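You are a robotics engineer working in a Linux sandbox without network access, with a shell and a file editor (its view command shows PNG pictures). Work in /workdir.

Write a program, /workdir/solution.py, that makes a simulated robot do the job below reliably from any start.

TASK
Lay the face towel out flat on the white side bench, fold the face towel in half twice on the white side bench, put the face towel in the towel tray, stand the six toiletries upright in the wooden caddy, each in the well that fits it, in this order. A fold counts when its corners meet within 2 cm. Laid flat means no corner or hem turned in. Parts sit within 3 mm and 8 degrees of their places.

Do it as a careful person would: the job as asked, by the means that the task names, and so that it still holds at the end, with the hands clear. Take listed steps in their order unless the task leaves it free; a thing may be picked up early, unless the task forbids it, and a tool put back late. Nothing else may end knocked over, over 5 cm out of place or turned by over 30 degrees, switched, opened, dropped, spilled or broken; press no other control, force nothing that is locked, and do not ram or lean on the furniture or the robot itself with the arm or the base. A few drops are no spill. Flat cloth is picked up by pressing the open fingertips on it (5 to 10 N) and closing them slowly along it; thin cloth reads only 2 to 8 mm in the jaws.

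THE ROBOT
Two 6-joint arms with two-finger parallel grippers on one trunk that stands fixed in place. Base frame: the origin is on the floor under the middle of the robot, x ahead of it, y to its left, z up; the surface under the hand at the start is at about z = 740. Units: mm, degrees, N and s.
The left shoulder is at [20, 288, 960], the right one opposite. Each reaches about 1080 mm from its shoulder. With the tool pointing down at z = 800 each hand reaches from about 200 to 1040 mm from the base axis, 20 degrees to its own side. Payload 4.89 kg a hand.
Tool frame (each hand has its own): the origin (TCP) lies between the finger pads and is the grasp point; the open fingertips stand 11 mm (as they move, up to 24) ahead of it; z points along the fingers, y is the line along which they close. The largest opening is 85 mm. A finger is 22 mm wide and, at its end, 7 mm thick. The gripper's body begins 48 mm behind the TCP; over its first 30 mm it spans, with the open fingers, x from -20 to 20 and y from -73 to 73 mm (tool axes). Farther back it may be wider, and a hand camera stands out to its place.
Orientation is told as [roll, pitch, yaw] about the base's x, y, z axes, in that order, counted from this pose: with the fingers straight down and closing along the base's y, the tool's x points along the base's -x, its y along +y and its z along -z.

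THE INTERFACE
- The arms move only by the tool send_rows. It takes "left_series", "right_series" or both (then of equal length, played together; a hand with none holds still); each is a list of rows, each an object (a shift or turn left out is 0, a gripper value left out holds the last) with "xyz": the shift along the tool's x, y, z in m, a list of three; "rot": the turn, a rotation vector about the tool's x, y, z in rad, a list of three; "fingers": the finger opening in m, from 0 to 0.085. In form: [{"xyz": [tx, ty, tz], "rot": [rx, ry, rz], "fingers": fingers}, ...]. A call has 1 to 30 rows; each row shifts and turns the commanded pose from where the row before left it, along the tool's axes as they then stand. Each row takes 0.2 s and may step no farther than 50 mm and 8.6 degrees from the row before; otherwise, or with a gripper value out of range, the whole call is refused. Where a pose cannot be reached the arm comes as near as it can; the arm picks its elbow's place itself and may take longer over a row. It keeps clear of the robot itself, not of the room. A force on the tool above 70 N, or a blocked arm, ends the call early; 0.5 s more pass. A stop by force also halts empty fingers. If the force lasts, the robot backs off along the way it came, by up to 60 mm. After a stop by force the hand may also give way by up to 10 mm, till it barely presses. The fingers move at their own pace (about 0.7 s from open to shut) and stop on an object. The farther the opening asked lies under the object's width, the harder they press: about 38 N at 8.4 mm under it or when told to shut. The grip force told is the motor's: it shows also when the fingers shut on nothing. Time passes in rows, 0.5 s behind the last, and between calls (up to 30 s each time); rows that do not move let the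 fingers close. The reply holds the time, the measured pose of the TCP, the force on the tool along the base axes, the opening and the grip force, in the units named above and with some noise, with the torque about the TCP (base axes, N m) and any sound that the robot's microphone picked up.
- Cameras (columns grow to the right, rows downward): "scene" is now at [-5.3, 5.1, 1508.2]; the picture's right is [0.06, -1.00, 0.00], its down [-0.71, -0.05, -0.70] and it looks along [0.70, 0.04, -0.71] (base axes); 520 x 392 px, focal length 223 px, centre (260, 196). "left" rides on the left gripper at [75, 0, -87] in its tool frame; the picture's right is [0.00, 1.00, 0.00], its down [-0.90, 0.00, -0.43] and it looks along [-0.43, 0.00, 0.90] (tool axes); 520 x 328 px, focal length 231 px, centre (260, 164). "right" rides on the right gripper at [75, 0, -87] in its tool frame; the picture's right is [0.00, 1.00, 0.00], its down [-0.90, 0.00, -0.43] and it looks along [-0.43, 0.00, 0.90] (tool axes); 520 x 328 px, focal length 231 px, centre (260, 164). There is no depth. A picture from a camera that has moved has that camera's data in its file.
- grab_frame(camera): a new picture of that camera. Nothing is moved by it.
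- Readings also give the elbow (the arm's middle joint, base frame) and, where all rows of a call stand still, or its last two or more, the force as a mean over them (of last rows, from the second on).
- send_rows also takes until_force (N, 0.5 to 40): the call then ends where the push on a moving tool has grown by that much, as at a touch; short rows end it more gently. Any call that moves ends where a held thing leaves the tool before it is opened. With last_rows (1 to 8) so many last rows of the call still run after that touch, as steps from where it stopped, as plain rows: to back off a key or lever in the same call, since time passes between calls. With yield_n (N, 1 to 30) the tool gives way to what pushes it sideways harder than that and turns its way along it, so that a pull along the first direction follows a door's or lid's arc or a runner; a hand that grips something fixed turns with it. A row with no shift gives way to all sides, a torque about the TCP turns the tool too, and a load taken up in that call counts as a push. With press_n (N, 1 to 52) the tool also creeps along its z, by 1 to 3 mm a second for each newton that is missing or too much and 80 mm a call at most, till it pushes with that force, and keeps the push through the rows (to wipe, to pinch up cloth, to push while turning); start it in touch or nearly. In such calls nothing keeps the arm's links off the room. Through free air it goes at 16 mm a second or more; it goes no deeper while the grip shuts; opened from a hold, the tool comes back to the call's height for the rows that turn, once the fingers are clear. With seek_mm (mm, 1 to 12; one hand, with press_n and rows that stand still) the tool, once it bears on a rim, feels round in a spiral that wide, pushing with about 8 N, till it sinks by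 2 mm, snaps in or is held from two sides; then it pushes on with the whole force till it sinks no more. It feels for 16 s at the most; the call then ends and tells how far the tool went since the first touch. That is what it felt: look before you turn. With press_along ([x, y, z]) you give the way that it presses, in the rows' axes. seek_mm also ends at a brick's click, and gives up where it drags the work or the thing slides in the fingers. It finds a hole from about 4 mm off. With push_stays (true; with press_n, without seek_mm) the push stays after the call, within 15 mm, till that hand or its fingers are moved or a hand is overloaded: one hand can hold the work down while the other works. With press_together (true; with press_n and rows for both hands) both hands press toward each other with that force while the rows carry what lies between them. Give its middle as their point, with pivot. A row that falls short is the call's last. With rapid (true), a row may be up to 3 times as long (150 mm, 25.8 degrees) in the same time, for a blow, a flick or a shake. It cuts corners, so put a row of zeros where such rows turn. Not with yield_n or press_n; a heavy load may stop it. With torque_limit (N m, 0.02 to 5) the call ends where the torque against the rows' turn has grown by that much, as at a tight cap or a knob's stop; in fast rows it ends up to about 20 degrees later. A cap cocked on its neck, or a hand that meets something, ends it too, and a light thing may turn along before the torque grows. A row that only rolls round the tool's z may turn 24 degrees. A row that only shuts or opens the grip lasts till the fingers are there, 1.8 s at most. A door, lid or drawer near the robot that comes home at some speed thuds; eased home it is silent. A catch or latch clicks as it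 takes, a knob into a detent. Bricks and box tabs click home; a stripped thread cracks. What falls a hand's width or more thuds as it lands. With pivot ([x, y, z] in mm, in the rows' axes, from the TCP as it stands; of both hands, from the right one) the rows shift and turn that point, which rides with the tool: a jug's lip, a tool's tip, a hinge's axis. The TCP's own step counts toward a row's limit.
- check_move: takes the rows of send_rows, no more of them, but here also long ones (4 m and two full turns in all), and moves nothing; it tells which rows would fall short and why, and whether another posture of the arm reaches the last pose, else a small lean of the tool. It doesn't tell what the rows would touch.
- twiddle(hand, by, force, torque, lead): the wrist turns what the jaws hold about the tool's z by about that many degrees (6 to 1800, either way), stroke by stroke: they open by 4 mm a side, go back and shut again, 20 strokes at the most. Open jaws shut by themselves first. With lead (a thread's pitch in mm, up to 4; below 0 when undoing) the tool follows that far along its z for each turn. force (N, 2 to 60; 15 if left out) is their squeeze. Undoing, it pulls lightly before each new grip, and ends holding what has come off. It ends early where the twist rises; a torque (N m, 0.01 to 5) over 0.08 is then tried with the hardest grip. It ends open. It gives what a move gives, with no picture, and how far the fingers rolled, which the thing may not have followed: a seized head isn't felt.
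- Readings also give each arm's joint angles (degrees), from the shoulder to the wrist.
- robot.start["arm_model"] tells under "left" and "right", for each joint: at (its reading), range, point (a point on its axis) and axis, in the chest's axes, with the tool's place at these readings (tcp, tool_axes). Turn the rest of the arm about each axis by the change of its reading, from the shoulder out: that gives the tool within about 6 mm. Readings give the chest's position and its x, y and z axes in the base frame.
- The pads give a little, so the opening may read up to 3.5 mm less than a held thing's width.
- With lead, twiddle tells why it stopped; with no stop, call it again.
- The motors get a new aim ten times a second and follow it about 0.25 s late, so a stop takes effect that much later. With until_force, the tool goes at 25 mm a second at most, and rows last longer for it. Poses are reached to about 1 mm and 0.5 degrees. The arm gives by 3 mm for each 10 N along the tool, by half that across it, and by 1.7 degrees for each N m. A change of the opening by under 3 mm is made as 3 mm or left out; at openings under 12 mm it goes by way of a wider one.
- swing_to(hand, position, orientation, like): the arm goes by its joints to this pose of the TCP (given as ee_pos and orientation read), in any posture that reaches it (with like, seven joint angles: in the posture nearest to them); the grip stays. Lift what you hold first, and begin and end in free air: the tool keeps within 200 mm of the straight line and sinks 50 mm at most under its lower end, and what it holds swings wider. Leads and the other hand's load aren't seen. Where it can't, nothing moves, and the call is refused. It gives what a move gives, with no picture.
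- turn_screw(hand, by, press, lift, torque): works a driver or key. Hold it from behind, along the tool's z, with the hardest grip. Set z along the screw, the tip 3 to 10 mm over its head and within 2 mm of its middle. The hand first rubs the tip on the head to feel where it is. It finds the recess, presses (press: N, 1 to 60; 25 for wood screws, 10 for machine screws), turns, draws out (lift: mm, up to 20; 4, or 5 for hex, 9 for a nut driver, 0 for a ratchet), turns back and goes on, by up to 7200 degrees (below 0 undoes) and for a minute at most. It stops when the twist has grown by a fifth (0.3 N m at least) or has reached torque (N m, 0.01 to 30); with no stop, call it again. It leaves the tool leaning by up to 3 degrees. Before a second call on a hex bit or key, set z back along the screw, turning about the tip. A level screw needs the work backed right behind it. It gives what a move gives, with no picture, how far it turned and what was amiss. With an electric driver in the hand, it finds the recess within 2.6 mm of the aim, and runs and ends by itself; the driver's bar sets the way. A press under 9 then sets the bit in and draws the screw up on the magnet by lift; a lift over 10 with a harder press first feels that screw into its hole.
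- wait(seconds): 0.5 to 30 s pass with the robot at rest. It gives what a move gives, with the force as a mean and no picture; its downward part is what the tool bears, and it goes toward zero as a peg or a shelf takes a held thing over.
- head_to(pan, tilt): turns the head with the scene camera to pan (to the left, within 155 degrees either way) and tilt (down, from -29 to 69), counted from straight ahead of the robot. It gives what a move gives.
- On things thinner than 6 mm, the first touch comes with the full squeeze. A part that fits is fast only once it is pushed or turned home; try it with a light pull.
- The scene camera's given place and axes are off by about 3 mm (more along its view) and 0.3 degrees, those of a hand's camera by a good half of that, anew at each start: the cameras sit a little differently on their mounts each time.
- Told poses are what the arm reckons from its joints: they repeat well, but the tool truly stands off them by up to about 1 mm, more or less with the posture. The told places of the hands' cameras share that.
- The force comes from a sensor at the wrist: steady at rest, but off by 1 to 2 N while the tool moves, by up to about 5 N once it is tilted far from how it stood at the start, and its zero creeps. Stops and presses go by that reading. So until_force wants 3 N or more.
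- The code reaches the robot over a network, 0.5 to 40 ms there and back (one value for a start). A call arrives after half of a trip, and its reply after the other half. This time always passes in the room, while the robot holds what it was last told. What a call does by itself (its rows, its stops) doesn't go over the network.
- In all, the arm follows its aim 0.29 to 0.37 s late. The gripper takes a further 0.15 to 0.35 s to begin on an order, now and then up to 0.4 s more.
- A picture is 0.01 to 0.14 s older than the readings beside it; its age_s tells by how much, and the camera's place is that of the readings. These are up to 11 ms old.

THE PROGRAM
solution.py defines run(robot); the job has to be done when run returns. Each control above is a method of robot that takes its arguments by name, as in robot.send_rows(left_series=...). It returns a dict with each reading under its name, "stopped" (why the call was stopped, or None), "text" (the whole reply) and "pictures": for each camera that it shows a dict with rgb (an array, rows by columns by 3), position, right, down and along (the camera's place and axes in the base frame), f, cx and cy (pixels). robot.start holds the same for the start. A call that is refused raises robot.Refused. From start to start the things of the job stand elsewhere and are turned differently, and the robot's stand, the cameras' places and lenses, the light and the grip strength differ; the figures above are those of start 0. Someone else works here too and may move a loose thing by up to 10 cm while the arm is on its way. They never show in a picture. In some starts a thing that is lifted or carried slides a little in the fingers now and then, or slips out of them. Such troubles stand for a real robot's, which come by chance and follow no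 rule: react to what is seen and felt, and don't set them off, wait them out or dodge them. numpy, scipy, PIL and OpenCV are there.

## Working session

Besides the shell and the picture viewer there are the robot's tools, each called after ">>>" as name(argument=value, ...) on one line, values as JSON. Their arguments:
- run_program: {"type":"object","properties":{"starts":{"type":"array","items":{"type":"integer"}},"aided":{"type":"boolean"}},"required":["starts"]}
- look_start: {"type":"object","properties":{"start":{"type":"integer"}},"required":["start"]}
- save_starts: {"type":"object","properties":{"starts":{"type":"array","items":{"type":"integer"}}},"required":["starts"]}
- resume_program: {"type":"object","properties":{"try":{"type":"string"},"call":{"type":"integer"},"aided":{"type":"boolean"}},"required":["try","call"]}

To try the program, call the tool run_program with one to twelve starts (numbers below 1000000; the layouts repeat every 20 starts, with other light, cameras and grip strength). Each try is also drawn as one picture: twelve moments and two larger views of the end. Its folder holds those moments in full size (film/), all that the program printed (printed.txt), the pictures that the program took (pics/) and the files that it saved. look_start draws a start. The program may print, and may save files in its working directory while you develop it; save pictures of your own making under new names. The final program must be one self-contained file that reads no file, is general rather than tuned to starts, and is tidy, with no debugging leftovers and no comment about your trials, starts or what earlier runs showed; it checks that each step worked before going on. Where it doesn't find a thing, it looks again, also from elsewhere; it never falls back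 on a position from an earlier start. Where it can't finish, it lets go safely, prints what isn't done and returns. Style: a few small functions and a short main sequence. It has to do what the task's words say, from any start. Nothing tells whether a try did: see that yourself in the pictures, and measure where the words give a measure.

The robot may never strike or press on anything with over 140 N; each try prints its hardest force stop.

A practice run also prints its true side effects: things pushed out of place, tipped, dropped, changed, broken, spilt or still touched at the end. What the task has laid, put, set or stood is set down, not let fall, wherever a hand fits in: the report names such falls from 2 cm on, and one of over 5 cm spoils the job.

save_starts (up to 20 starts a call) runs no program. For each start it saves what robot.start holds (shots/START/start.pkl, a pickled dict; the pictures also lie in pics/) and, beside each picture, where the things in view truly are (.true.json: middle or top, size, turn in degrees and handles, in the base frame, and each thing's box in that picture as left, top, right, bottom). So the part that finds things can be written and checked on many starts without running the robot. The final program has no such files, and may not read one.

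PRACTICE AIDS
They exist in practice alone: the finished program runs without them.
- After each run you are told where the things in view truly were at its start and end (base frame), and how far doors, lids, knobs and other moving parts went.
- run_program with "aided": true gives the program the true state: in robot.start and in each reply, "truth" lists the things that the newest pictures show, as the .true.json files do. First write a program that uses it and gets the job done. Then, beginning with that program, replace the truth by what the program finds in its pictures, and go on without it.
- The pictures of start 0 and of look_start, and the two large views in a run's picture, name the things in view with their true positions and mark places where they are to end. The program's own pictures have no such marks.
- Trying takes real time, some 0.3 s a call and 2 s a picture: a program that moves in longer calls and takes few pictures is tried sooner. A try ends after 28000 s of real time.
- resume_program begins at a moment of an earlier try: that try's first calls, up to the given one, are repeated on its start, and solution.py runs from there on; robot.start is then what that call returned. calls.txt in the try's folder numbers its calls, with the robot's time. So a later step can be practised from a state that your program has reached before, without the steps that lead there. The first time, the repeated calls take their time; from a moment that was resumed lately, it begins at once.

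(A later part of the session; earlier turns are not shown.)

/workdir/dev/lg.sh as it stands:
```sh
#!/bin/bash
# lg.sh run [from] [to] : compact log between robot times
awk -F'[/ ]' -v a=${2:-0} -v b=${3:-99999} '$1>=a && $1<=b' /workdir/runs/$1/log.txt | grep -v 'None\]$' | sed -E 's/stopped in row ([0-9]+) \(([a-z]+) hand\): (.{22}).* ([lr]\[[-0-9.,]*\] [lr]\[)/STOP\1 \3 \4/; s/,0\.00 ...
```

>>> run_program(starts=[314,315,316,317,318,319,320,321,332,330,328,333], aided=true)

```text
start 314: the program ran to its end; ended at 624 s after 382 calls; force stops 0; side effects: none; picture: runs/073_start314/film.png
truly, at the start (base frame, mm): face towel middle [817.0, 44.0, 764.0], its own corners [[901.0, 65.0, 746.0], [819.0, 18.0, 743.0], [881.0, 18.0, 759.0], [727.0, 166.0, 743.0]], 22% lying open; white side bench top [797.0, 40.0, 740.0], turned 90.0 degrees; towel tray top [816.0, 366.0, 744.0], turned -89.0 degrees; wooden caddy middle [895.0, -218.0, 751.0], turned -80.0 degrees; toner bottle middle [762.0, -244.0, 782.0], turned -100.0 degrees; face oil bottle middle [771.0, -170.0, 777.0], turned -4.0 degrees; mask brush middle [728.0, -384.0, 779.0], turned -158.0 degrees; mask jar middle [701.0, -299.0, 758.0], turned -179.0 degrees; wrapped face soap middle [619.0, -339.0, 759.0], turned 43.0 degrees; balm stick middle [617.0, -215.0, 767.0], turned 120.0 degrees; pink pyjama shorts middle [671.0, -566.0, 781.0], its own corners (two of the hem, then the upper outer ends) [[627.0, -551.0, 745.0], [635.0, -662.0, 746.0], [748.0, -666.0, 745.0], [770.0, -537.0, 747.0]], the middle of its top edge [699.0, -632.0, 745.0], 17% lying open; washing basket middle [675.0, -586.0, 780.0], turned -90.0 degrees
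truly, at the end (base frame, mm): face towel middle [820.0, 368.0, 756.0], its own corners [[892.0, 286.0, 758.0], [891.0, 293.0, 765.0], [887.0, 292.0, 747.0], [890.0, 288.0, 753.0]], 26% lying open; white side bench top [797.0, 40.0, 740.0], turned 90.0 degrees; towel tray top [816.0, 367.0, 744.0], turned -89.0 degrees; wooden caddy middle [895.0, -218.0, 751.0], turned -80.0 degrees; toner bottle middle [913.0, -146.0, 791.0], turned -40.0 degrees; face oil bottle middle [925.0, -210.0, 786.0], turned -79.0 degrees; mask brush middle [937.0, -278.0, 788.0], turned -98.0 degrees; mask jar middle [857.0, -162.0, 767.0], turned -164.0 degrees; wrapped face soap middle [869.0, -229.0, 768.0], turned -80.0 degrees; balm stick middle [881.0, -294.0, 776.0], turned 124.0 degrees; pink pyjama shorts middle [671.0, -566.0, 781.0], its own corners (two of the hem, then the upper outer ends) [[627.0, -551.0, 745.0], [635.0, -662.0, 746.0], [748.0, -666.0, 745.0], [770.0, -537.0, 747.0]], the middle of its top edge [699.0, -632.0, 745.0], 17% lying open; washing basket middle [675.0, -586.0, 780.0], turned -90.0 degrees
truly, parts that move: light switch rocker turns from -7 (shut) to 7 (open) degrees: 7 at the start, 7 to 7 on the way, 7 at the end; door lever turns from 0 (shut) to 40 (open) degrees: -0 at the start, -0 to -0 on the way, -0 at the end; brown carton front top flap turns from 90 (shut) to 0 (open) degrees: 0 at the start, 0 to 0 on the way, 0 at the end

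start 315: the program ran to its end; ended at 514 s after 315 calls; force stops 0; side effects: none; picture: runs/073_start315/film.png
truly, at the start (base frame, mm): face towel middle [656.0, 72.0, 765.0], its own corners [[706.0, 187.0, 745.0], [665.0, 50.0, 743.0], [725.0, 85.0, 754.0], [536.0, 151.0, 744.0]], 24% lying open; white side bench top [747.0, 40.0, 740.0], turned 90.0 degrees; towel tray top [776.0, 369.0, 744.0], turned -97.0 degrees; wooden caddy middle [870.0, -306.0, 751.0], turned 95.0 degrees; toner bottle middle [624.0, -200.0, 782.0], turned 151.0 degrees; face oil bottle middle [682.0, -352.0, 777.0], turned -86.0 degrees; mask brush middle [645.0, -307.0, 779.0], turned 174.0 degrees; mask jar middle [596.0, -379.0, 758.0], turned 121.0 degrees; wrapped face soap middle [552.0, -171.0, 759.0], turned -137.0 degrees; balm stick middle [734.0, -323.0, 767.0], turned 119.0 degrees; pink pyjama shorts middle [621.0, -566.0, 781.0], its own corners (two of the hem, then the upper outer ends) [[577.0, -551.0, 745.0], [585.0, -662.0, 746.0], [698.0, -666.0, 745.0], [721.0, -537.0, 747.0]], the middle of its top edge [649.0, -632.0, 745.0], 17% lying open; washing basket middle [625.0, -586.0, 780.0], turned -90.0 degrees; towel tray middle [776.0, 369.0, 751.0], turned -97.0 degrees
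truly, at the end (base frame, mm): face towel middle [781.0, 365.0, 757.0], its own corners [[847.0, 282.0, 747.0], [843.0, 281.0, 753.0], [844.0, 284.0, 759.0], [852.0, 288.0, 767.0]], 25% lying open; white side bench top [747.0, 40.0, 740.0], turned 90.0 degrees; towel tray top [778.0, 369.0, 744.0], turned -97.0 degrees; wooden caddy middle [870.0, -306.0, 751.0], turned 95.0 degrees; toner bottle middle [845.0, -375.0, 791.0], turned 15.0 degrees; face oil bottle middle [839.0, -310.0, 786.0], turned 5.0 degrees; mask brush middle [833.0, -242.0, 788.0], turned -126.0 degrees; mask jar middle [902.0, -365.0, 767.0], turned 121.0 degrees; wrapped face soap middle [896.0, -297.0, 768.0], turned 95.0 degrees; balm stick middle [890.0, -232.0, 776.0], turned 74.0 degrees; pink pyjama shorts middle [621.0, -566.0, 781.0], its own corners (two of the hem, then the upper outer ends) [[577.0, -551.0, 745.0], [585.0, -662.0, 746.0], [698.0, -666.0, 745.0], [721.0, -537.0, 747.0]], the middle of its top edge [649.0, -632.0, 745.0], 17% lying open; washing basket middle [625.0, -586.0, 780.0], turned -90.0 degrees; towel tray middle [778.0, 369.0, 751.0], turned -97.0 degrees
truly, parts that move: light switch rocker turns from -7 (shut) to 7 (open) degrees: 7 at the start, 7 to 7 on the way, 7 at the end; door lever turns from 0 (shut) to 40 (open) degrees: -0 at the start, -0 to -0 on the way, -0 at the end; brown carton left top flap turns from 90 (shut) to 0 (open) degrees: 0 at the start, 0 to 0 on the way, 0 at the end; brown carton left wall turns from 90 (shut) to 0 (open) degrees: 2 at the start, 2 to 2 on the way, 2 at the end

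start 316: the program ran to its end; ended at 550 s after 331 calls; force stops 0; side effects: none; picture: runs/073_start316/film.png
truly, at the start (base frame, mm): face towel middle [667.0, -45.0, 763.0], its own corners [[750.0, -23.0, 752.0], [672.0, -71.0, 743.0], [733.0, -68.0, 759.0], [577.0, 77.0, 743.0]], 23% lying open; white side bench top [747.0, -60.0, 740.0], turned 90.0 degrees; towel tray top [713.0, 237.0, 744.0], turned -73.0 degrees; wooden caddy middle [878.0, -317.0, 751.0], turned 40.0 degrees; toner bottle middle [643.0, -311.0, 782.0], turned 112.0 degrees; face oil bottle middle [728.0, -431.0, 777.0], turned -136.0 degrees; mask brush middle [558.0, -457.0, 779.0], turned 3.0 degrees; mask jar middle [558.0, -293.0, 758.0], turned 164.0 degrees; wrapped face soap middle [579.0, -398.0, 759.0], turned 168.0 degrees; balm stick middle [714.0, -318.0, 767.0], turned 106.0 degrees; pink pyjama shorts middle [621.0, -666.0, 781.0], its own corners (two of the hem, then the upper outer ends) [[577.0, -651.0, 745.0], [585.0, -762.0, 746.0], [698.0, -766.0, 745.0], [720.0, -637.0, 747.0]], the middle of its top edge [649.0, -732.0, 745.0], 17% lying open; washing basket middle [625.0, -686.0, 780.0], turned -90.0 degrees; towel tray middle [713.0, 237.0, 751.0], turned -73.0 degrees
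truly, at the end (base frame, mm): face towel middle [717.0, 243.0, 756.0], its own corners [[813.0, 205.0, 747.0], [815.0, 204.0, 764.0], [814.0, 202.0, 759.0], [813.0, 196.0, 752.0]], 26% lying open; white side bench top [747.0, -60.0, 740.0], turned 90.0 degrees; towel tray top [712.0, 238.0, 744.0], turned -73.0 degrees; wooden caddy middle [878.0, -317.0, 751.0], turned 40.0 degrees; toner bottle middle [807.0, -337.0, 791.0], turned 97.0 degrees; face oil bottle middle [857.0, -295.0, 786.0], turned -140.0 degrees; mask brush middle [910.0, -251.0, 788.0], turned 3.0 degrees; mask jar middle [848.0, -377.0, 767.0], turned 173.0 degrees; wrapped face soap middle [900.0, -334.0, 768.0], turned -140.0 degrees; balm stick middle [951.0, -292.0, 776.0], turned 106.0 degrees; pink pyjama shorts middle [621.0, -666.0, 781.0], its own corners (two of the hem, then the upper outer ends) [[577.0, -651.0, 745.0], [585.0, -762.0, 746.0], [698.0, -766.0, 745.0], [720.0, -637.0, 747.0]], the middle of its top edge [649.0, -732.0, 745.0], 17% lying open; washing basket middle [625.0, -686.0, 780.0], turned -90.0 degrees; towel tray middle [712.0, 238.0, 751.0], turned -73.0 degrees
truly, parts that move: light switch rocker turns from -7 (shut) to 7 (open) degrees: 7 at the start, 7 to 7 on the way, 7 at the end; door lever turns from 0 (shut) to 40 (open) degrees: -0 at the start, -0 to -0 on the way, -0 at the end; brown carton left top flap turns from 90 (shut) to 0 (open) degrees: 0 at the start, 0 to 0 on the way, 0 at the end; brown carton left wall turns from 90 (shut) to 0 (open) degrees: 2 at the start, 2 to 2 on the way, 2 at the end; brown carton left bottom flap turns from 90 (shut) to 0 (open) degrees: 0 at the start, 0 to 0 on the way, 0 at the end

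start 317: the program ran to its end; ended at 527 s after 324 calls; force stops 0; side effects: none; picture: runs/073_start317/film.png
truly, at the start (base frame, mm): face towel middle [743.0, 132.0, 764.0], its own corners [[825.0, 162.0, 745.0], [747.0, 110.0, 743.0], [808.0, 108.0, 769.0], [649.0, 248.0, 744.0]], 22% lying open; white side bench top [797.0, 90.0, 740.0], turned 90.0 degrees; towel tray top [814.0, 394.0, 744.0], turned -64.0 degrees; wooden caddy middle [903.0, -137.0, 751.0], turned -150.0 degrees; toner bottle middle [677.0, -150.0, 782.0], turned -148.0 degrees; face oil bottle middle [659.0, -361.0, 777.0], turned 102.0 degrees; mask brush middle [598.0, -128.0, 779.0], turned 133.0 degrees; mask jar middle [724.0, -230.0, 758.0], turned -33.0 degrees; wrapped face soap middle [610.0, -227.0, 759.0], turned -50.0 degrees; balm stick middle [856.0, -289.0, 767.0], turned 136.0 degrees; pink pyjama shorts middle [671.0, -516.0, 781.0], its own corners (two of the hem, then the upper outer ends) [[627.0, -501.0, 745.0], [635.0, -612.0, 746.0], [748.0, -616.0, 745.0], [770.0, -487.0, 747.0]], the middle of its top edge [699.0, -582.0, 745.0], 17% lying open; towel tray middle [814.0, 394.0, 751.0], turned -64.0 degrees; washing basket middle [675.0, -536.0, 780.0], turned -90.0 degrees
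truly, at the end (base frame, mm): face towel middle [815.0, 398.0, 756.0], its own corners [[911.0, 367.0, 758.0], [920.0, 374.0, 764.0], [918.0, 364.0, 747.0], [909.0, 356.0, 756.0]], 27% lying open; white side bench top [797.0, 90.0, 740.0], turned 90.0 degrees; towel tray top [813.0, 395.0, 744.0], turned -64.0 degrees; wooden caddy middle [903.0, -137.0, 751.0], turned -150.0 degrees; toner bottle middle [978.0, -129.0, 791.0], turned -178.0 degrees; face oil bottle middle [920.0, -163.0, 786.0], turned -150.0 degrees; mask brush middle [861.0, -196.0, 788.0], turned 118.0 degrees; mask jar middle [944.0, -83.0, 767.0], turned -18.0 degrees; wrapped face soap middle [884.0, -117.0, 768.0], turned 30.0 degrees; balm stick middle [827.0, -149.0, 776.0], turned 137.0 degrees; pink pyjama shorts middle [671.0, -516.0, 781.0], its own corners (two of the hem, then the upper outer ends) [[627.0, -501.0, 745.0], [635.0, -612.0, 746.0], [748.0, -616.0, 745.0], [770.0, -487.0, 747.0]], the middle of its top edge [699.0, -582.0, 745.0], 17% lying open; washing basket middle [675.0, -536.0, 780.0], turned -90.0 degrees; towel tray middle [813.0, 395.0, 751.0], turned -64.0 degrees
truly, parts that move: door lever turns from 0 (shut) to 40 (open) degrees: -0 at the start, -0 to -0 on the way, -0 at the end; light switch rocker turns from -7 (shut) to 7 (open) degrees: 7 at the start, 7 to 7 on the way, 7 at the end; brown carton left wall turns from 90 (shut) to 0 (open) degrees: 2 at the start, 2 to 2 on the way, 2 at the end; brown carton left bottom flap turns from 90 (shut) to 0 (open) degrees: 0 at the start, 0 to 0 on the way, 0 at the end; brown carton front bottom flap turns from 90 (shut) to 0 (open) degrees: 0 at the start, 0 to 0 on the way, 0 at the end

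start 318: the program ran to its end; ended at 3621 s after 2573 calls; force stops 0; side effects: none; picture: runs/073_start318/film.png
truly, at the start (base frame, mm): face towel middle [734.0, 118.0, 763.0], its own corners [[817.0, 192.0, 747.0], [747.0, 86.0, 743.0], [802.0, 85.0, 753.0], [619.0, 216.0, 743.0]], 24% lying open; white side bench top [747.0, 40.0, 740.0], turned 90.0 degrees; towel tray top [741.0, 335.0, 744.0], turned -107.0 degrees; wooden caddy middle [853.0, -195.0, 751.0], turned -89.0 degrees; toner bottle middle [576.0, -263.0, 782.0], turned -118.0 degrees; face oil bottle middle [857.0, -362.0, 777.0], turned 58.0 degrees; mask brush middle [594.0, -417.0, 779.0], turned -173.0 degrees; mask jar middle [723.0, -282.0, 758.0], turned -76.0 degrees; wrapped face soap middle [557.0, -186.0, 759.0], turned 59.0 degrees; balm stick middle [663.0, -403.0, 767.0], turned -156.0 degrees; pink pyjama shorts middle [621.0, -566.0, 781.0], its own corners (two of the hem, then the upper outer ends) [[577.0, -551.0, 745.0], [585.0, -662.0, 746.0], [698.0, -666.0, 745.0], [721.0, -537.0, 747.0]], the middle of its top edge [649.0, -632.0, 745.0], 17% lying open; washing basket middle [625.0, -586.0, 780.0], turned -90.0 degrees; towel tray middle [741.0, 335.0, 751.0], turned -107.0 degrees
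truly, at the end (base frame, mm): face towel middle [745.0, 336.0, 756.0], its own corners [[793.0, 246.0, 753.0], [802.0, 243.0, 747.0], [806.0, 251.0, 765.0], [796.0, 243.0, 759.0]], 27% lying open; white side bench top [747.0, 40.0, 740.0], turned 90.0 degrees; towel tray top [740.0, 336.0, 744.0], turned -106.0 degrees; wooden caddy middle [854.0, -195.0, 751.0], turned -89.0 degrees; toner bottle middle [576.0, -263.0, 782.0], turned -118.0 degrees; face oil bottle middle [885.0, -193.0, 786.0], turned 91.0 degrees; mask brush middle [712.0, 51.0, 779.0], turned 79.0 degrees; mask jar middle [826.0, -134.0, 767.0], turned -77.0 degrees; wrapped face soap middle [827.0, -201.0, 768.0], turned -89.0 degrees; balm stick middle [830.0, -268.0, 776.0], turned -36.0 degrees; pink pyjama shorts middle [621.0, -566.0, 781.0], its own corners (two of the hem, then the upper outer ends) [[577.0, -551.0, 745.0], [585.0, -662.0, 746.0], [698.0, -666.0, 745.0], [721.0, -537.0, 747.0]], the middle of its top edge [649.0, -632.0, 745.0], 17% lying open; washing basket middle [625.0, -586.0, 780.0], turned -90.0 degrees; towel tray middle [740.0, 336.0, 751.0], turned -106.0 degrees
truly, parts that move: door lever turns from 0 (shut) to 40 (open) degrees: -0 at the start, -0 to -0 on the way, -0 at the end; light switch rocker turns from -7 (shut) to 7 (open) degrees: 7 at the start, 7 to 7 on the way, 7 at the end; brown carton left wall turns from 90 (shut) to 0 (open) degrees: 2 at the start, 2 to 2 on the way, 2 at the end; brown carton left bottom flap turns from 90 (shut) to 0 (open) degrees: 0 at the start, 0 to 0 on the way, 0 at the end; brown carton front bottom flap turns from 90 (shut) to 0 (open) degrees: 0 at the start, 0 to 0 on the way, 0 at the end
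Stopped, as these are not in their wells: mask brush, toner bottle. Not done: stand the toiletries in the caddy

start 319: the program ran to its end; ended at 537 s after 326 calls; force stops 0; side effects: none; picture: runs/073_start319/film.png
truly, at the start (base frame, mm): face towel middle [765.0, 71.0, 765.0], its own corners [[869.0, 120.0, 744.0], [766.0, 39.0, 743.0], [812.0, 9.0, 749.0], [678.0, 177.0, 770.0]], 23% lying open; white side bench top [748.0, 40.0, 740.0], turned 90.0 degrees; towel tray top [777.0, 299.0, 744.0], turned -85.0 degrees; wooden caddy middle [828.0, -260.0, 751.0], turned -90.0 degrees; toner bottle middle [782.0, -404.0, 782.0], turned 18.0 degrees; face oil bottle middle [663.0, -301.0, 777.0], turned -178.0 degrees; mask brush middle [933.0, -290.0, 779.0], turned -51.0 degrees; mask jar middle [571.0, -351.0, 758.0], turned -107.0 degrees; wrapped face soap middle [714.0, -168.0, 759.0], turned -97.0 degrees; balm stick middle [564.0, -221.0, 767.0], turned -25.0 degrees; pink pyjama shorts middle [621.0, -566.0, 781.0], its own corners (two of the hem, then the upper outer ends) [[577.0, -551.0, 745.0], [585.0, -662.0, 746.0], [698.0, -666.0, 745.0], [720.0, -537.0, 747.0]], the middle of its top edge [649.0, -632.0, 745.0], 17% lying open; washing basket middle [625.0, -586.0, 780.0], turned -90.0 degrees; towel tray middle [777.0, 299.0, 751.0], turned -85.0 degrees
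truly, at the end (base frame, mm): face towel middle [781.0, 300.0, 757.0], its own corners [[860.0, 232.0, 753.0], [860.0, 227.0, 761.0], [866.0, 237.0, 768.0], [862.0, 231.0, 747.0]], 26% lying open; white side bench top [748.0, 40.0, 740.0], turned 90.0 degrees; towel tray top [779.0, 299.0, 744.0], turned -85.0 degrees; wooden caddy middle [828.0, -260.0, 751.0], turned -90.0 degrees; toner bottle middle [859.0, -192.0, 791.0], turned 124.0 degrees; face oil bottle middle [859.0, -258.0, 786.0], turned -180.0 degrees; mask brush middle [859.0, -326.0, 788.0], turned -171.0 degrees; mask jar middle [801.0, -198.0, 767.0], turned -107.0 degrees; wrapped face soap middle [801.0, -266.0, 768.0], turned -90.0 degrees; balm stick middle [801.0, -332.0, 776.0], turned 21.0 degrees; pink pyjama shorts middle [621.0, -566.0, 781.0], its own corners (two of the hem, then the upper outer ends) [[577.0, -551.0, 745.0], [585.0, -662.0, 746.0], [698.0, -666.0, 745.0], [720.0, -537.0, 747.0]], the middle of its top edge [649.0, -632.0, 745.0], 17% lying open; washing basket middle [625.0, -586.0, 780.0], turned -90.0 degrees; towel tray middle [779.0, 299.0, 751.0], turned -85.0 degrees
truly, parts that move: light switch rocker turns from -7 (shut) to 7 (open) degrees: 7 at the start, 7 to 7 on the way, 7 at the end; door lever turns from 0 (shut) to 40 (open) degrees: -0 at the start, -0 to -0 on the way, -0 at the end; brown carton left wall turns from 90 (shut) to 0 (open) degrees: 2 at the start, 2 to 2 on the way, 2 at the end

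start 320: the program ran to its end; ended at 2188 s after 1630 calls; force stops 0; side effects: none; picture: runs/073_start320/film.png
truly, at the start (base frame, mm): face towel middle [755.0, 33.0, 764.0], its own corners [[835.0, 60.0, 752.0], [758.0, 10.0, 743.0], [824.0, 15.0, 755.0], [662.0, 151.0, 743.0]], 22% lying open; white side bench top [798.0, 40.0, 740.0], turned 90.0 degrees; towel tray top [813.0, 336.0, 744.0], turned -90.0 degrees; wooden caddy middle [914.0, -158.0, 751.0], turned 141.0 degrees; toner bottle middle [694.0, -362.0, 782.0], turned 114.0 degrees; face oil bottle middle [873.0, -344.0, 777.0], turned 35.0 degrees; mask brush middle [637.0, -190.0, 779.0], turned -2.0 degrees; mask jar middle [715.0, -221.0, 758.0], turned -31.0 degrees; wrapped face soap middle [618.0, -365.0, 759.0], turned 55.0 degrees; balm stick middle [608.0, -255.0, 767.0], turned 39.0 degrees; pink pyjama shorts middle [671.0, -566.0, 781.0], its own corners (two of the hem, then the upper outer ends) [[627.0, -551.0, 745.0], [635.0, -662.0, 746.0], [748.0, -666.0, 745.0], [770.0, -537.0, 747.0]], the middle of its top edge [699.0, -632.0, 745.0], 17% lying open; washing basket middle [675.0, -586.0, 780.0], turned -90.0 degrees; towel tray middle [813.0, 336.0, 751.0], turned -90.0 degrees
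truly, at the end (base frame, mm): face towel middle [818.0, 339.0, 757.0], its own corners [[892.0, 266.0, 747.0], [886.0, 261.0, 752.0], [890.0, 258.0, 759.0], [895.0, 265.0, 765.0]], 27% lying open; white side bench top [798.0, 40.0, 740.0], turned 90.0 degrees; towel tray top [814.0, 336.0, 744.0], turned -90.0 degrees; wooden caddy middle [915.0, -157.0, 751.0], turned 141.0 degrees; toner bottle middle [949.0, -224.0, 791.0], turned -163.0 degrees; face oil bottle middle [897.0, -183.0, 786.0], turned -39.0 degrees; mask brush middle [843.0, -140.0, 788.0], turned -2.0 degrees; mask jar middle [979.0, -175.0, 767.0], turned -47.0 degrees; wrapped face soap middle [927.0, -133.0, 768.0], turned -38.0 degrees; balm stick middle [876.0, -90.0, 776.0], turned 28.0 degrees; pink pyjama shorts middle [671.0, -566.0, 781.0], its own corners (two of the hem, then the upper outer ends) [[627.0, -551.0, 745.0], [635.0, -662.0, 746.0], [748.0, -666.0, 745.0], [770.0, -537.0, 747.0]], the middle of its top edge [699.0, -632.0, 745.0], 17% lying open; washing basket middle [675.0, -586.0, 780.0], turned -90.0 degrees
truly, parts that move: door lever turns from 0 (shut) to 40 (open) degrees: -0 at the start, -0 to -0 on the way, -0 at the end; light switch rocker turns from -7 (shut) to 7 (open) degrees: 7 at the start, 7 to 7 on the way, 7 at the end; brown carton left bottom flap turns from 90 (shut) to 0 (open) degrees: 0 at the start, 0 to 0 on the way, 0 at the end; brown carton front bottom flap turns from 90 (shut) to 0 (open) degrees: 0 at the start, 0 to 0 on the way, 0 at the end; brown carton left wall turns from 90 (shut) to 0 (open) degrees: 2 at the start, 2 to 2 on the way, 2 at the end

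start 321: the program ran to its end; ended at 598 s after 357 calls; force stops 0; side effects: none; picture: runs/073_start321/film.png
truly, at the start (base frame, mm): face towel middle [647.0, -55.0, 763.0], its own corners [[729.0, 25.0, 744.0], [657.0, -91.0, 743.0], [708.0, -102.0, 743.0], [542.0, 57.0, 744.0]], 24% lying open; towel tray top [763.0, 238.0, 744.0], turned -86.0 degrees; wooden caddy middle [826.0, -278.0, 751.0], turned -109.0 degrees; toner bottle middle [567.0, -400.0, 782.0], turned -86.0 degrees; face oil bottle middle [489.0, -521.0, 777.0], turned 83.0 degrees; mask brush middle [531.0, -474.0, 779.0], turned 2.0 degrees; mask jar middle [691.0, -459.0, 758.0], turned -110.0 degrees; wrapped face soap middle [610.0, -318.0, 759.0], turned -41.0 degrees; balm stick middle [578.0, -456.0, 767.0], turned 165.0 degrees; pink pyjama shorts middle [571.0, -666.0, 781.0], its own corners (two of the hem, then the upper outer ends) [[527.0, -651.0, 745.0], [535.0, -762.0, 746.0], [648.0, -766.0, 745.0], [670.0, -637.0, 747.0]], the middle of its top edge [599.0, -732.0, 745.0], 17% lying open; washing basket middle [575.0, -686.0, 780.0], turned -90.0 degrees; towel tray middle [763.0, 238.0, 751.0], turned -86.0 degrees
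truly, at the end (base frame, mm): face towel middle [766.0, 239.0, 756.0], its own corners [[840.0, 166.0, 747.0], [845.0, 161.0, 753.0], [841.0, 160.0, 759.0], [837.0, 167.0, 767.0]], 26% lying open; white side bench top [697.0, -60.0, 740.0], turned 90.0 degrees; towel tray top [763.0, 238.0, 744.0], turned -86.0 degrees; wooden caddy middle [826.0, -278.0, 751.0], turned -109.0 degrees; toner bottle middle [877.0, -224.0, 791.0], turned -131.0 degrees; face oil bottle middle [856.0, -286.0, 786.0], turned 161.0 degrees; mask brush middle [835.0, -350.0, 788.0], turned 17.0 degrees; mask jar middle [821.0, -211.0, 767.0], turned -110.0 degrees; wrapped face soap middle [799.0, -275.0, 768.0], turned 72.0 degrees; balm stick middle [778.0, -338.0, 776.0], turned 165.0 degrees; pink pyjama shorts middle [571.0, -666.0, 781.0], its own corners (two of the hem, then the upper outer ends) [[527.0, -651.0, 745.0], [535.0, -762.0, 746.0], [648.0, -766.0, 745.0], [670.0, -637.0, 747.0]], the middle of its top edge [599.0, -732.0, 745.0], 17% lying open; washing basket middle [575.0, -686.0, 780.0], turned -90.0 degrees
truly, parts that move: door lever turns from 0 (shut) to 40 (open) degrees: -0 at the start, -0 to -0 on the way, -0 at the end; light switch rocker turns from -7 (shut) to 7 (open) degrees: 7 at the start, 7 to 7 on the way, 7 at the end; brown carton left top flap turns from 90 (shut) to 0 (open) degrees: 0 at the start, 0 to 0 on the way, 0 at the end; brown carton left wall turns from 90 (shut) to 0 (open) degrees: 2 at the start, 2 to 2 on the way, 2 at the end; brown carton left bottom flap turns from 90 (shut) to 0 (open) degrees: 0 at the start, 0 to 0 on the way, 0 at the end; brown carton front bottom flap turns from 90 (shut) to 0 (open) degrees: 0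 at the start, 0 to 0 on the way, 0 at the end

start 332: the program ran to its end; ended at 517 s after 319 calls; force stops 0; side effects: none; picture: runs/073_start332/film.png
truly, at the start (base frame, mm): face towel middle [768.0, 145.0, 763.0], its own corners [[858.0, 218.0, 745.0], [775.0, 111.0, 744.0], [831.0, 105.0, 747.0], [665.0, 258.0, 743.0]], 23% lying open; towel tray top [847.0, 381.0, 744.0], turned -87.0 degrees; wooden caddy middle [830.0, -196.0, 751.0], turned -175.0 degrees; toner bottle middle [594.0, -240.0, 782.0], turned -134.0 degrees; face oil bottle middle [736.0, -307.0, 777.0], turned 25.0 degrees; mask brush middle [659.0, -232.0, 779.0], turned -125.0 degrees; mask jar middle [869.0, -315.0, 758.0], turned 54.0 degrees; wrapped face soap middle [647.0, -148.0, 759.0], turned 82.0 degrees; balm stick middle [642.0, -359.0, 767.0], turned 41.0 degrees; pink pyjama shorts middle [671.0, -516.0, 781.0], its own corners (two of the hem, then the upper outer ends) [[627.0, -501.0, 745.0], [635.0, -612.0, 746.0], [748.0, -616.0, 745.0], [770.0, -487.0, 747.0]], the middle of its top edge [699.0, -582.0, 745.0], 17% lying open
truly, at the end (base frame, mm): face towel middle [849.0, 381.0, 757.0], its own corners [[921.0, 299.0, 756.0], [927.0, 308.0, 763.0], [923.0, 307.0, 747.0], [917.0, 302.0, 751.0]], 27% lying open; white side bench top [797.0, 90.0, 740.0], turned 90.0 degrees; towel tray top [849.0, 379.0, 744.0], turned -87.0 degrees; wooden caddy middle [830.0, -196.0, 751.0], turned -175.0 degrees; toner bottle middle [902.0, -220.0, 791.0], turned -178.0 degrees; face oil bottle middle [836.0, -227.0, 786.0], turned 5.0 degrees; mask brush middle [768.0, -232.0, 788.0], turned -155.0 degrees; mask jar middle [890.0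, -163.0, 767.0], turned 55.0 degrees; wrapped face soap middle [822.0, -169.0, 768.0], turned 5.0 degrees; balm stick middle [757.0, -175.0, 776.0], turned 116.0 degrees; pink pyjama shorts middle [671.0, -516.0, 781.0], its own corners (two of the hem, then the upper outer ends) [[627.0, -501.0, 745.0], [635.0, -612.0, 746.0], [748.0, -616.0, 745.0], [770.0, -487.0, 747.0]], the middle of its top edge [699.0, -582.0, 745.0], 17% lying open; washing basket middle [675.0, -536.0, 780.0], turned -90.0 degrees
truly, parts that move: light switch rocker turns from -7 (shut) to 7 (open) degrees: 7 at the start, 7 to 7 on the way, 7 at the end; door lever turns from 0 (shut) to 40 (open) degrees: -0 at the start, -0 to -0 on the way, -0 at the end; brown carton left bottom flap turns from 90 (shut) to 0 (open) degrees: 0 at the start, 0 to 0 on the way, 0 at the end; brown carton front bottom flap turns from 90 (shut) to 0 (open) degrees: 0 at the start, 0 to 0 on the way, 0 at the end; brown carton left wall turns from 90 (shut) to 0 (open) degrees: 2 at the start, 2 to 2 on the way, 2 at the end

start 330: the program ran to its end; ended at 572 s after 336 calls; force stops 0; side effects: none; picture: runs/073_start330/film.png
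truly, at the start (base frame, mm): face towel middle [755.0, -46.0, 762.0], its own corners [[835.0, 39.0, 744.0], [767.0, -82.0, 743.0], [831.0, -65.0, 751.0], [647.0, 58.0, 743.0]], 24% lying open; white side bench top [848.0, -60.0, 740.0], turned 90.0 degrees; towel tray top [842.0, 270.0, 744.0], turned -88.0 degrees; wooden caddy middle [968.0, -467.0, 751.0], turned 4.0 degrees; toner bottle middle [734.0, -399.0, 782.0], turned -139.0 degrees; face oil bottle middle [786.0, -501.0, 777.0], turned -141.0 degrees; mask brush middle [792.0, -250.0, 779.0], turned 4.0 degrees; mask jar middle [998.0, -251.0, 758.0], turned -150.0 degrees; wrapped face soap middle [650.0, -478.0, 759.0], turned 25.0 degrees; balm stick middle [721.0, -255.0, 767.0], turned 110.0 degrees; pink pyjama shorts middle [721.0, -666.0, 781.0], its own corners (two of the hem, then the upper outer ends) [[677.0, -651.0, 745.0], [685.0, -762.0, 746.0], [798.0, -766.0, 745.0], [821.0, -637.0, 747.0]], the middle of its top edge [750.0, -732.0, 745.0], 17% lying open; washing basket middle [725.0, -686.0, 780.0], turned -90.0 degrees; towel tray middle [842.0, 270.0, 751.0], turned -88.0 degrees
truly, at the end (base frame, mm): face towel middle [836.0, 270.0, 757.0], its own corners [[903.0, 189.0, 747.0], [901.0, 183.0, 752.0], [895.0, 183.0, 758.0], [900.0, 188.0, 764.0]], 26% lying open; white side bench top [848.0, -60.0, 740.0], turned 90.0 degrees; towel tray top [842.0, 270.0, 744.0], turned -87.0 degrees; wooden caddy middle [968.0, -467.0, 751.0], turned 4.0 degrees; toner bottle middle [898.0, -441.0, 791.0], turned 174.0 degrees; face oil bottle middle [963.0, -436.0, 786.0], turned -86.0 degrees; mask brush middle [1032.0, -432.0, 788.0], turned 13.0 degrees; mask jar middle [907.0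, -498.0, 767.0], turned -150.0 degrees; wrapped face soap middle [976.0, -493.0, 768.0], turned 4.0 degrees; balm stick middle [1041.0, -489.0, 776.0], turned 110.0 degrees; pink pyjama shorts middle [721.0, -666.0, 781.0], its own corners (two of the hem, then the upper outer ends) [[677.0, -651.0, 745.0], [685.0, -762.0, 746.0], [798.0, -766.0, 745.0], [821.0, -637.0, 747.0]], the middle of its top edge [750.0, -732.0, 745.0], 17% lying open; washing basket middle [725.0, -686.0, 780.0], turned -90.0 degrees
truly, parts that move: light switch rocker turns from -7 (shut) to 7 (open) degrees: 7 at the start, 7 to 7 on the way, 7 at the end; door lever turns from 0 (shut) to 40 (open) degrees: -0 at the start, -0 to -0 on the way, -0 at the end; brown carton left wall turns from 90 (shut) to 0 (open) degrees: 2 at the start, 2 to 2 on the way, 2 at the end; brown carton left bottom flap turns from 90 (shut) to 0 (open) degrees: 0 at the start, 0 to 0 on the way, 0 at the end; brown carton front bottom flap turns from 90 (shut) to 0 (open) degrees: 0 at the start, 0 to 0 on the way, 0 at the end

start 328: the program ran to its end; ended at 557 s after 350 calls; force stops 0; side effects: none; picture: runs/073_start328/film.png
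truly, at the start (base frame, mm): face towel middle [775.0, 135.0, 766.0], its own corners [[825.0, 199.0, 778.0], [783.0, 115.0, 743.0], [836.0, 153.0, 764.0], [658.0, 213.0, 744.0]], 23% lying open; white side bench top [798.0, 90.0, 740.0], turned 90.0 degrees; towel tray top [718.0, 363.0, 744.0], turned -86.0 degrees; wooden caddy middle [902.0, -191.0, 751.0], turned 33.0 degrees; toner bottle middle [655.0, -235.0, 782.0], turned 24.0 degrees; face oil bottle middle [752.0, -140.0, 777.0], turned 67.0 degrees; mask brush middle [595.0, -255.0, 779.0], turned -64.0 degrees; mask jar middle [658.0, -133.0, 758.0], turned -148.0 degrees; wrapped face soap middle [729.0, -235.0, 759.0], turned -87.0 degrees; balm stick middle [588.0, -201.0, 767.0], turned 93.0 degrees; towel tray middle [718.0, 363.0, 751.0], turned -86.0 degrees; pink pyjama shorts middle [671.0, -516.0, 781.0], its own corners (two of the hem, then the upper outer ends) [[627.0, -501.0, 745.0], [635.0, -612.0, 746.0], [748.0, -616.0, 745.0], [770.0, -487.0, 747.0]], the middle of its top edge [699.0, -582.0, 745.0], 17% lying open; light switch rocker middle [1036.0, 400.0, 1143.0], turned to 7.0 degrees (shut -7.0, open 7.0); washing basket middle [675.0, -536.0, 780.0], turned -90.0 degrees
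truly, at the end (base frame, mm): face towel middle [727.0, 363.0, 757.0], its own corners [[805.0, 295.0, 754.0], [811.0, 295.0, 761.0], [811.0, 300.0, 767.0], [808.0, 296.0, 748.0]], 26% lying open; white side bench top [798.0, 90.0, 740.0], turned 90.0 degrees; towel tray top [721.0, 362.0, 744.0], turned -86.0 degrees; wooden caddy middle [902.0, -191.0, 751.0], turned 33.0 degrees; toner bottle middle [828.0, -202.0, 791.0], turned 9.0 degrees; face oil bottle middle [884.0, -166.0, 786.0], turned 123.0 degrees; mask brush middle [940.0, -129.0, 788.0], turned -64.0 degrees; mask jar middle [865.0, -248.0, 767.0], turned -148.0 degrees; wrapped face soap middle [922.0, -210.0, 768.0], turned 33.0 degrees; balm stick middle [976.0, -173.0, 776.0], turned 123.0 degrees; pink pyjama shorts middle [671.0, -516.0, 781.0], its own corners (two of the hem, then the upper outer ends) [[627.0, -501.0, 745.0], [635.0, -612.0, 746.0], [748.0, -616.0, 745.0], [770.0, -487.0, 747.0]], the middle of its top edge [699.0, -582.0, 745.0], 17% lying open; washing basket middle [675.0, -536.0, 780.0], turned -90.0 degrees; towel tray middle [721.0, 362.0, 751.0], turned -86.0 degrees
truly, parts that move: light switch rocker turns from -7 (shut) to 7 (open) degrees: 7 at the start, 7 to 7 on the way, 7 at the end; door lever turns from 0 (shut) to 40 (open) degrees: -0 at the start, -0 to -0 on the way, -0 at the end; brown carton left wall turns from 90 (shut) to 0 (open) degrees: 2 at the start, 2 to 2 on the way, 2 at the end; brown carton left top flap turns from 90 (shut) to 0 (open) degrees: 0 at the start, 0 to 0 on the way, 0 at the end

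start 333: the program ran to its end; ended at 532 s after 327 calls; force stops 0; side effects: none; picture: runs/073_start333/film.png
truly, at the start (base frame, mm): face towel middle [783.0, 86.0, 766.0], its own corners [[856.0, 159.0, 762.0], [789.0, 67.0, 743.0], [851.0, 103.0, 750.0], [661.0, 159.0, 743.0]], 22% lying open; white side bench top [747.0, 40.0, 740.0], turned 90.0 degrees; towel tray top [725.0, 352.0, 744.0], turned -109.0 degrees; wooden caddy middle [825.0, -229.0, 751.0], turned -90.0 degrees; toner bottle middle [688.0, -228.0, 782.0], turned 62.0 degrees; face oil bottle middle [600.0, -281.0, 777.0], turned 65.0 degrees; mask brush middle [956.0, -222.0, 779.0], turned 146.0 degrees; mask jar middle [605.0, -343.0, 758.0], turned 180.0 degrees; wrapped face soap middle [530.0, -281.0, 759.0], turned 174.0 degrees; balm stick middle [618.0, -180.0, 767.0], turned 124.0 degrees; towel tray middle [725.0, 352.0, 751.0], turned -109.0 degrees; pink pyjama shorts middle [621.0, -566.0, 781.0], its own corners (two of the hem, then the upper outer ends) [[577.0, -551.0, 745.0], [585.0, -662.0, 746.0], [698.0, -666.0, 745.0], [720.0, -537.0, 747.0]], the middle of its top edge [649.0, -632.0, 745.0], 17% lying open; washing basket middle [625.0, -586.0, 780.0], turned -90.0 degrees
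truly, at the end (base frame, mm): face towel middle [727.0, 350.0, 756.0], its own corners [[759.0, 247.0, 760.0], [764.0, 256.0, 766.0], [761.0, 250.0, 747.0], [761.0, 247.0, 754.0]], 26% lying open; white side bench top [747.0, 40.0, 740.0], turned 90.0 degrees; towel tray top [725.0, 353.0, 744.0], turned -109.0 degrees; wooden caddy middle [825.0, -229.0, 751.0], turned -90.0 degrees; toner bottle middle [857.0, -161.0, 791.0], turned 107.0 degrees; face oil bottle middle [857.0, -227.0, 786.0], turned 179.0 degrees; mask brush middle [855.0, -296.0, 788.0], turned 146.0 degrees; mask jar middle [799.0, -167.0, 767.0], turned -135.0 degrees; wrapped face soap middle [799.0, -235.0, 768.0], turned -90.0 degrees; balm stick middle [798.0, -301.0, 776.0], turned 124.0 degrees; pink pyjama shorts middle [621.0, -566.0, 781.0], its own corners (two of the hem, then the upper outer ends) [[577.0, -551.0, 745.0], [585.0, -662.0, 746.0], [698.0, -666.0, 745.0], [720.0, -537.0, 747.0]], the middle of its top edge [649.0, -632.0, 745.0], 17% lying open; washing basket middle [625.0, -586.0, 780.0], turned -90.0 degrees; towel tray middle [725.0, 353.0, 751.0], turned -109.0 degrees
truly, parts that move: light switch rocker turns from -7 (shut) to 7 (open) degrees: 7 at the start, 7 to 7 on the way, 7 at the end; door lever turns from 0 (shut) to 40 (open) degrees: -0 at the start, -0 to -0 on the way, -0 at the end; brown carton left wall turns from 90 (shut) to 0 (open) degrees: 2 at the start, 2 to 2 on the way, 2 at the end; brown carton left bottom flap turns from 90 (shut) to 0 (open) degrees: 0 at the start, 0 to 0 on the way, 0 at the end; brown carton front bottom flap turns from 90 (shut) to 0 (open) degrees: 0 at the start, 0 to 0 on the way, 0 at the end; brown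 carton left top flap turns from 90 (shut) to 0 (open) degrees: 0 at the start, 0 to 0 on the way, 0 at the end
```

```bash
cd /workdir/dev; python3 t7.py 0 '073*' | grep -v 'round stack\|_tray stowed' | cut -c1-330
```

```text
314 0.57 0.99fla 0.51str 0.27sta 0.26sta 0.27sto 0.26sto
   front strip [321,152,326,159] 3.7 w 4.4,2.9 L[-5,3] R[-4,7]
   _left stack [164,156,166,158] 3.5 w 6.4 [[-8,3],[-7,4],[-3,0]] spread 9
   home stowed [164,159,160,164] 5.2 w  [[3,-4],[5,-6],[4,1]] spread 8
315 0.91 0.99fla 0.52str 0.26sta 0.26sta 0.26sto 0.25sto
   front strip [324,159,324,159] 7.4 w 3.6,3.6 L[3,7] R[4,12]
   _left stack [163,159,162,165] 6.9 w 7.9 [[3,6],[4,4],[-2,0]] spread 8
   home stowed [158,156,158,164] 5.5 w  [[-4,-1],[-3,2],[5,6]] spread 11
316 0.74 1.0fla 0.52str 0.26sta 0.26sta 0.26sto 0.26sto
   front strip [323,155,328,160] 4.9 w 3.6,3.6 L[2,8] R[3,8]
   _left stack [160,161,165,165] 3.6 w 8.4 [[2,7],[3,8],[1,2]] spread 9
   home stowed [159,157,157,166] 3.7 w  [[0,-9],[1,-3],[2,-1]] spread 9
317 0.72 1.0fla 0.53str 0.27sta 0.26sta 0.26sto 0.27sto
   front strip [321,160,320,161] 6.9 w 3.2,4.0 L[9,3] R[8,13]
   _left stack [162,158,158,167] 5.7 w 6.4 [[8,3],[6,0],[-1,-1]] spread 10
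   home stowed [154,162,156,165] 5.5 w  [[-9,-8],[-7,3],[2,10]] spread 21
318 0.71 0.85 0.8 0.8 0.82 0.34 0.72 0.29 0.96 1.0fla 0.52str 0.26sta 0.27sta 0.26sto 0.27sto
   front strip [322,162,321,157] 5.9 w 11.8,8.1 L[9,2] R[1,8]
   _left stack [157,160,165,163] 3.7 w 8.5 [[9,1],[8,4],[4,1]] spread 9
   home stowed [164,164,158,165] 9.2 w  [[-9,3],[-6,0],[4,8]] spread 14
319 0.9 1.0fla 0.53str 0.27sta 0.26sta 0.26sto 0.26sto
   front strip [322,158,323,157] 5.0 w 6.4,6.4 L[3,-1] R[1,10]
   _left stack [160,157,166,167] 3.0 w 6.4 [[3,0],[4,8],[2,3]] spread 9
   home stowed [162,160,160,166] 6.4 w  [[-2,1],[-2,-4],[4,6]] spread 12
320 0.75 1.0fla 0.51str 0.27sta 0.27sta 0.27sto 0.27sto
   front strip [322,157,324,158] 6.2 w 6.7,3.5 L[5,4] R[1,10]
   _left stack [161,158,168,164] 3.4 w 6.7 [[4,4],[2,6],[0,0]] spread 6
   home stowed [165,159,162,165] 9.1 w  [[-6,-5],[-2,-8],[3,-1]] spread 10
321 0.94 1.0 1.0fla 0.51str 0.26sta 0.26sta 0.26sto 0.26sto
   front strip [322,153,322,159] 4.4 w 4.9,4.3 L[-4,4] R[-9,11]
   _left stack [163,158,164,156] 3.7 w 9.7 [[-8,4],[-1,4],[2,-1]] spread 11
   home stowed [164,156,159,160] 3.1 w  [[5,-5],[1,-6],[-3,1]] spread 10
328 0.83 1.0fla 0.5str 0.26sta 0.26sta 0.26sto 0.26sto
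   front strip [322,160,316,155] 6.1 w 7.3,7.7 L[4,1] R[-3,9]
   _left stack [157,155,163,164] 4.0 w 11.7 [[4,1],[0,3],[2,-1]] spread 4
   home stowed [159,156,159,165] 4.5 w  [[-3,-1],[3,-1],[3,4]] spread 8
330 0.87 1.0fla 0.99fla 0.51str 0.25sta 0.26sta 0.26sto 0.26sto
   front strip [322,156,326,159] 4.3 w 4.0,4.4 L[-1,1] R[6,10]
   _left stack [157,156,160,171] 4.6 w 8.0 [[-2,1],[4,-1],[-1,-3]] spread 6
   home stowed [168,159,154,160] 4.0 w  [[-2,-6],[-8,-6],[-3,-1]] spread 10
332 0.71 1.0fla 0.51str 0.26sta 0.27sta 0.27sto 0.27sto
   front strip [321,156,323,159] 6.4 w 3.3,4.8 L[4,3] R[1,10]
   _left stack [162,161,164,165] 3.8 w 7.0 [[3,4],[0,6],[-3,2]] spread 6
   home stowed [165,162,162,165] 8.1 w  [[-6,-5],[-2,-8],[4,1]] spread 12
333 0.72 1.0fla 0.52str 0.27sta 0.26sta 0.26sto 0.26sto
   front strip [322,153,322,158] 3.0 w 3.2,2.9 L[-3,2] R[-5,9]
   _left stack [162,159,162,159] 4.0 w 7.9 [[-3,2],[-1,3],[0,-2]] spread 5
   home stowed [163,154,159,163] 3.9 w  [[0,-3],[-2,-3],[3,6]] spread 10
```

```bash
cd /workdir; grep -n 'calibrate right' runs/073_start318/log.txt runs/073_start320/log.txt | cut -c1-90; dev/lg.sh 073_start318 0 99999 | grep -v 'find\|look\|move None\|travel' | awk '/calibrate right/{f=1} f' | cut -c1-110 | sed -n 24,75p
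```

```text
runs/073_start318/log.txt:666:705/1659 calibrate right [-1.7,1.5,2.3,853,-195] [-0.01,-0.0
runs/073_start320/log.txt:347:353/680 calibrate right [2.1,-0.34,-3.0,912,-158] [0.06,0.06
780 caddy [-0.10,0.22,0,0,0,-0.02] 0.93
783 lowered [0,0] [0.87,0.09,0.49] [-0.50,0,3.7]
787 inwell balm stick [0.91,0.75] [0.66,0.29] [[828,-267,776],-36]
787 order [4,[face oil,mask brush,toner bottle]] 4
787 plan face oil 8.7 28 [857,-362,783,0,0,-31.7]
797 gripped face oil 28.1
798 held face oil [1.0,-0.28,42.8] 0.74 0.60 [-0.05,-0.36]
805 hover face oil 0.00 [0.00,0,-0.27] 0.93 0.93
805 caddy [0.10,-0.10,0,0,0,0.03] 0.96
809 move STOP8 the force on the tool  r[885,-192,790,-0.20,-0.40,1.1] r[-0.68,-0.39,1.5]
809 lowered [0,0] [-0.68,-0.39,-0.01] [-0.10,0,1.4]
813 inwell face oil [0.62,0.52] [0.39,0.24] [[883,-193,786],91]
813 order [4,[mask brush,toner bottle]] 3
813 plan mask brush 7.2 22 [594,-415,785,0,-8.0,-75.0]
823 gripped mask brush 21.5
824 held mask brush [3.9,0.65,43.8] 0.86 0.43 [-0.05,0.29]
832 hover mask brush 0.00 [0.00,0,-0.36] 0.89 0.89
832 caddy [-0.26,-4.8,0,0,0,-0.01] 0.71
836 move STOP4 the force on the tool  r[884,-266,792,-0.30,-7.9,45.2] r[0.52,-0.26,14.4]
836 lowered [0,0] [0.52,-0.26,12.9] [-0.40,0.20,1.5]
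838 move STOP4 the force on the tool  r[885,-265,792,-0.30,-7.9,45.2] r[-0.36,0.26,14.3]
838 lowered [0.78,0.78] [-0.36,0.26,12.8] [0.10,-0.10,1.6]
841 move STOP5 the force on the tool  r[884,-267,792,-0.30,-7.9,45.2] r[0.39,-0.18,14.3]
841 lowered [-0.78,-0.78] [0.39,-0.18,12.8] [0.00,0.30,1.6]
844 move STOP5 the force on the tool  r[884,-265,792,-0.30,-7.9,45.2] r[0.30,-0.23,14.4]
844 lowered [-0.78,0.78] [0.30,-0.23,12.9] [-0.20,0.30,1.5]
847 move STOP4 the force on the tool  r[885,-267,792,-0.30,-7.9,45.2] r[0.54,-0.28,14.4]
847 lowered [0.78,-0.78] [0.54,-0.28,12.9] [-0.40,-0.20,1.2]
852 hover mask brush 0.00 [0.00,0,-0.40] 0.62 0.62
852 caddy [0.31,0.13,0,0,0,-0.03] 0.80
855 move STOP4 the force on the tool  r[885,-266,791,0.20,-8.0,45.1] r[-0.17,-0.09,14.7]
855 lowered [0,0] [-0.17,-0.09,13.2] [-0.20,0.20,1.6]
858 move STOP4 the force on the tool  r[885,-265,791,0.20,-8.0,45.1] r[-0.27,-0.39,14.6]
858 lowered [-0.00,1.1] [-0.27,-0.39,13.1] [0.00,0.40,1.4]
861 move STOP4 the force on the tool  r[885,-267,791,0.20,-8.0,45.1] r[-0.07,-0.29,14.7]
861 lowered [0.00,-1.1] [-0.07,-0.29,13.2] [-0.50,-0.10,2.0]
864 move STOP5 the force on the tool  r[883,-266,791,0.20,-8.0,45.1] r[-0.07,0.01,14.7]
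864 lowered [-1.1,-0.00] [-0.07,0.01,13.2] [-0.20,0.70,1.5]
866 move STOP4 the force on the tool  r[886,-266,791,0.20,-8.0,45.1] r[-0.37,0.31,14.7]
866 lowered [1.1,0] [-0.37,0.31,13.2] [-0.20,0.10,1.8]
871 hover mask brush 0.00 [0.00,0,-0.17] 0.86 0.86
871 caddy [-0.19,-0.19,0,0,0,0.04] 0.83
874 move STOP5 the force on the tool  r[884,-266,791,-0.20,-7.7,45.2] r[0.55,0.32,14.3]
874 lowered [0,0] [0.55,0.32,12.8] [-0.20,0.50,2.0]
877 move STOP4 the force on the tool  r[884,-265,791,-0.20,-7.7,45.2] r[0.63,-0.65,14.4]
877 lowered [-0.78,0.78] [0.63,-0.65,12.9] [-0.30,0.30,1.3]
880 move STOP5 the force on the tool  r[885,-267,791,-0.20,-7.7,45.2] r[0.17,-0.00,14.3]
880 lowered [0.78,-0.78] [0.17,-0.00,12.8] [-0.30,0.30,1.8]
883 move STOP4 the force on the tool  r[884,-267,791,-0.20,-7.7,45.2] r[-0.18,-0.20,14.3]
883 lowered [-0.78,-0.78] [-0.18,-0.20,12.8] [-0.10,0.10,1.5]
886 move STOP4 the force on the tool  r[885,-265,791,-0.20,-7.7,45.2] r[0.07,0.54,14.5]
886 lowered [0.78,0.78] [0.07,0.54,13.0] [-0.60,0.10,1.6]
```

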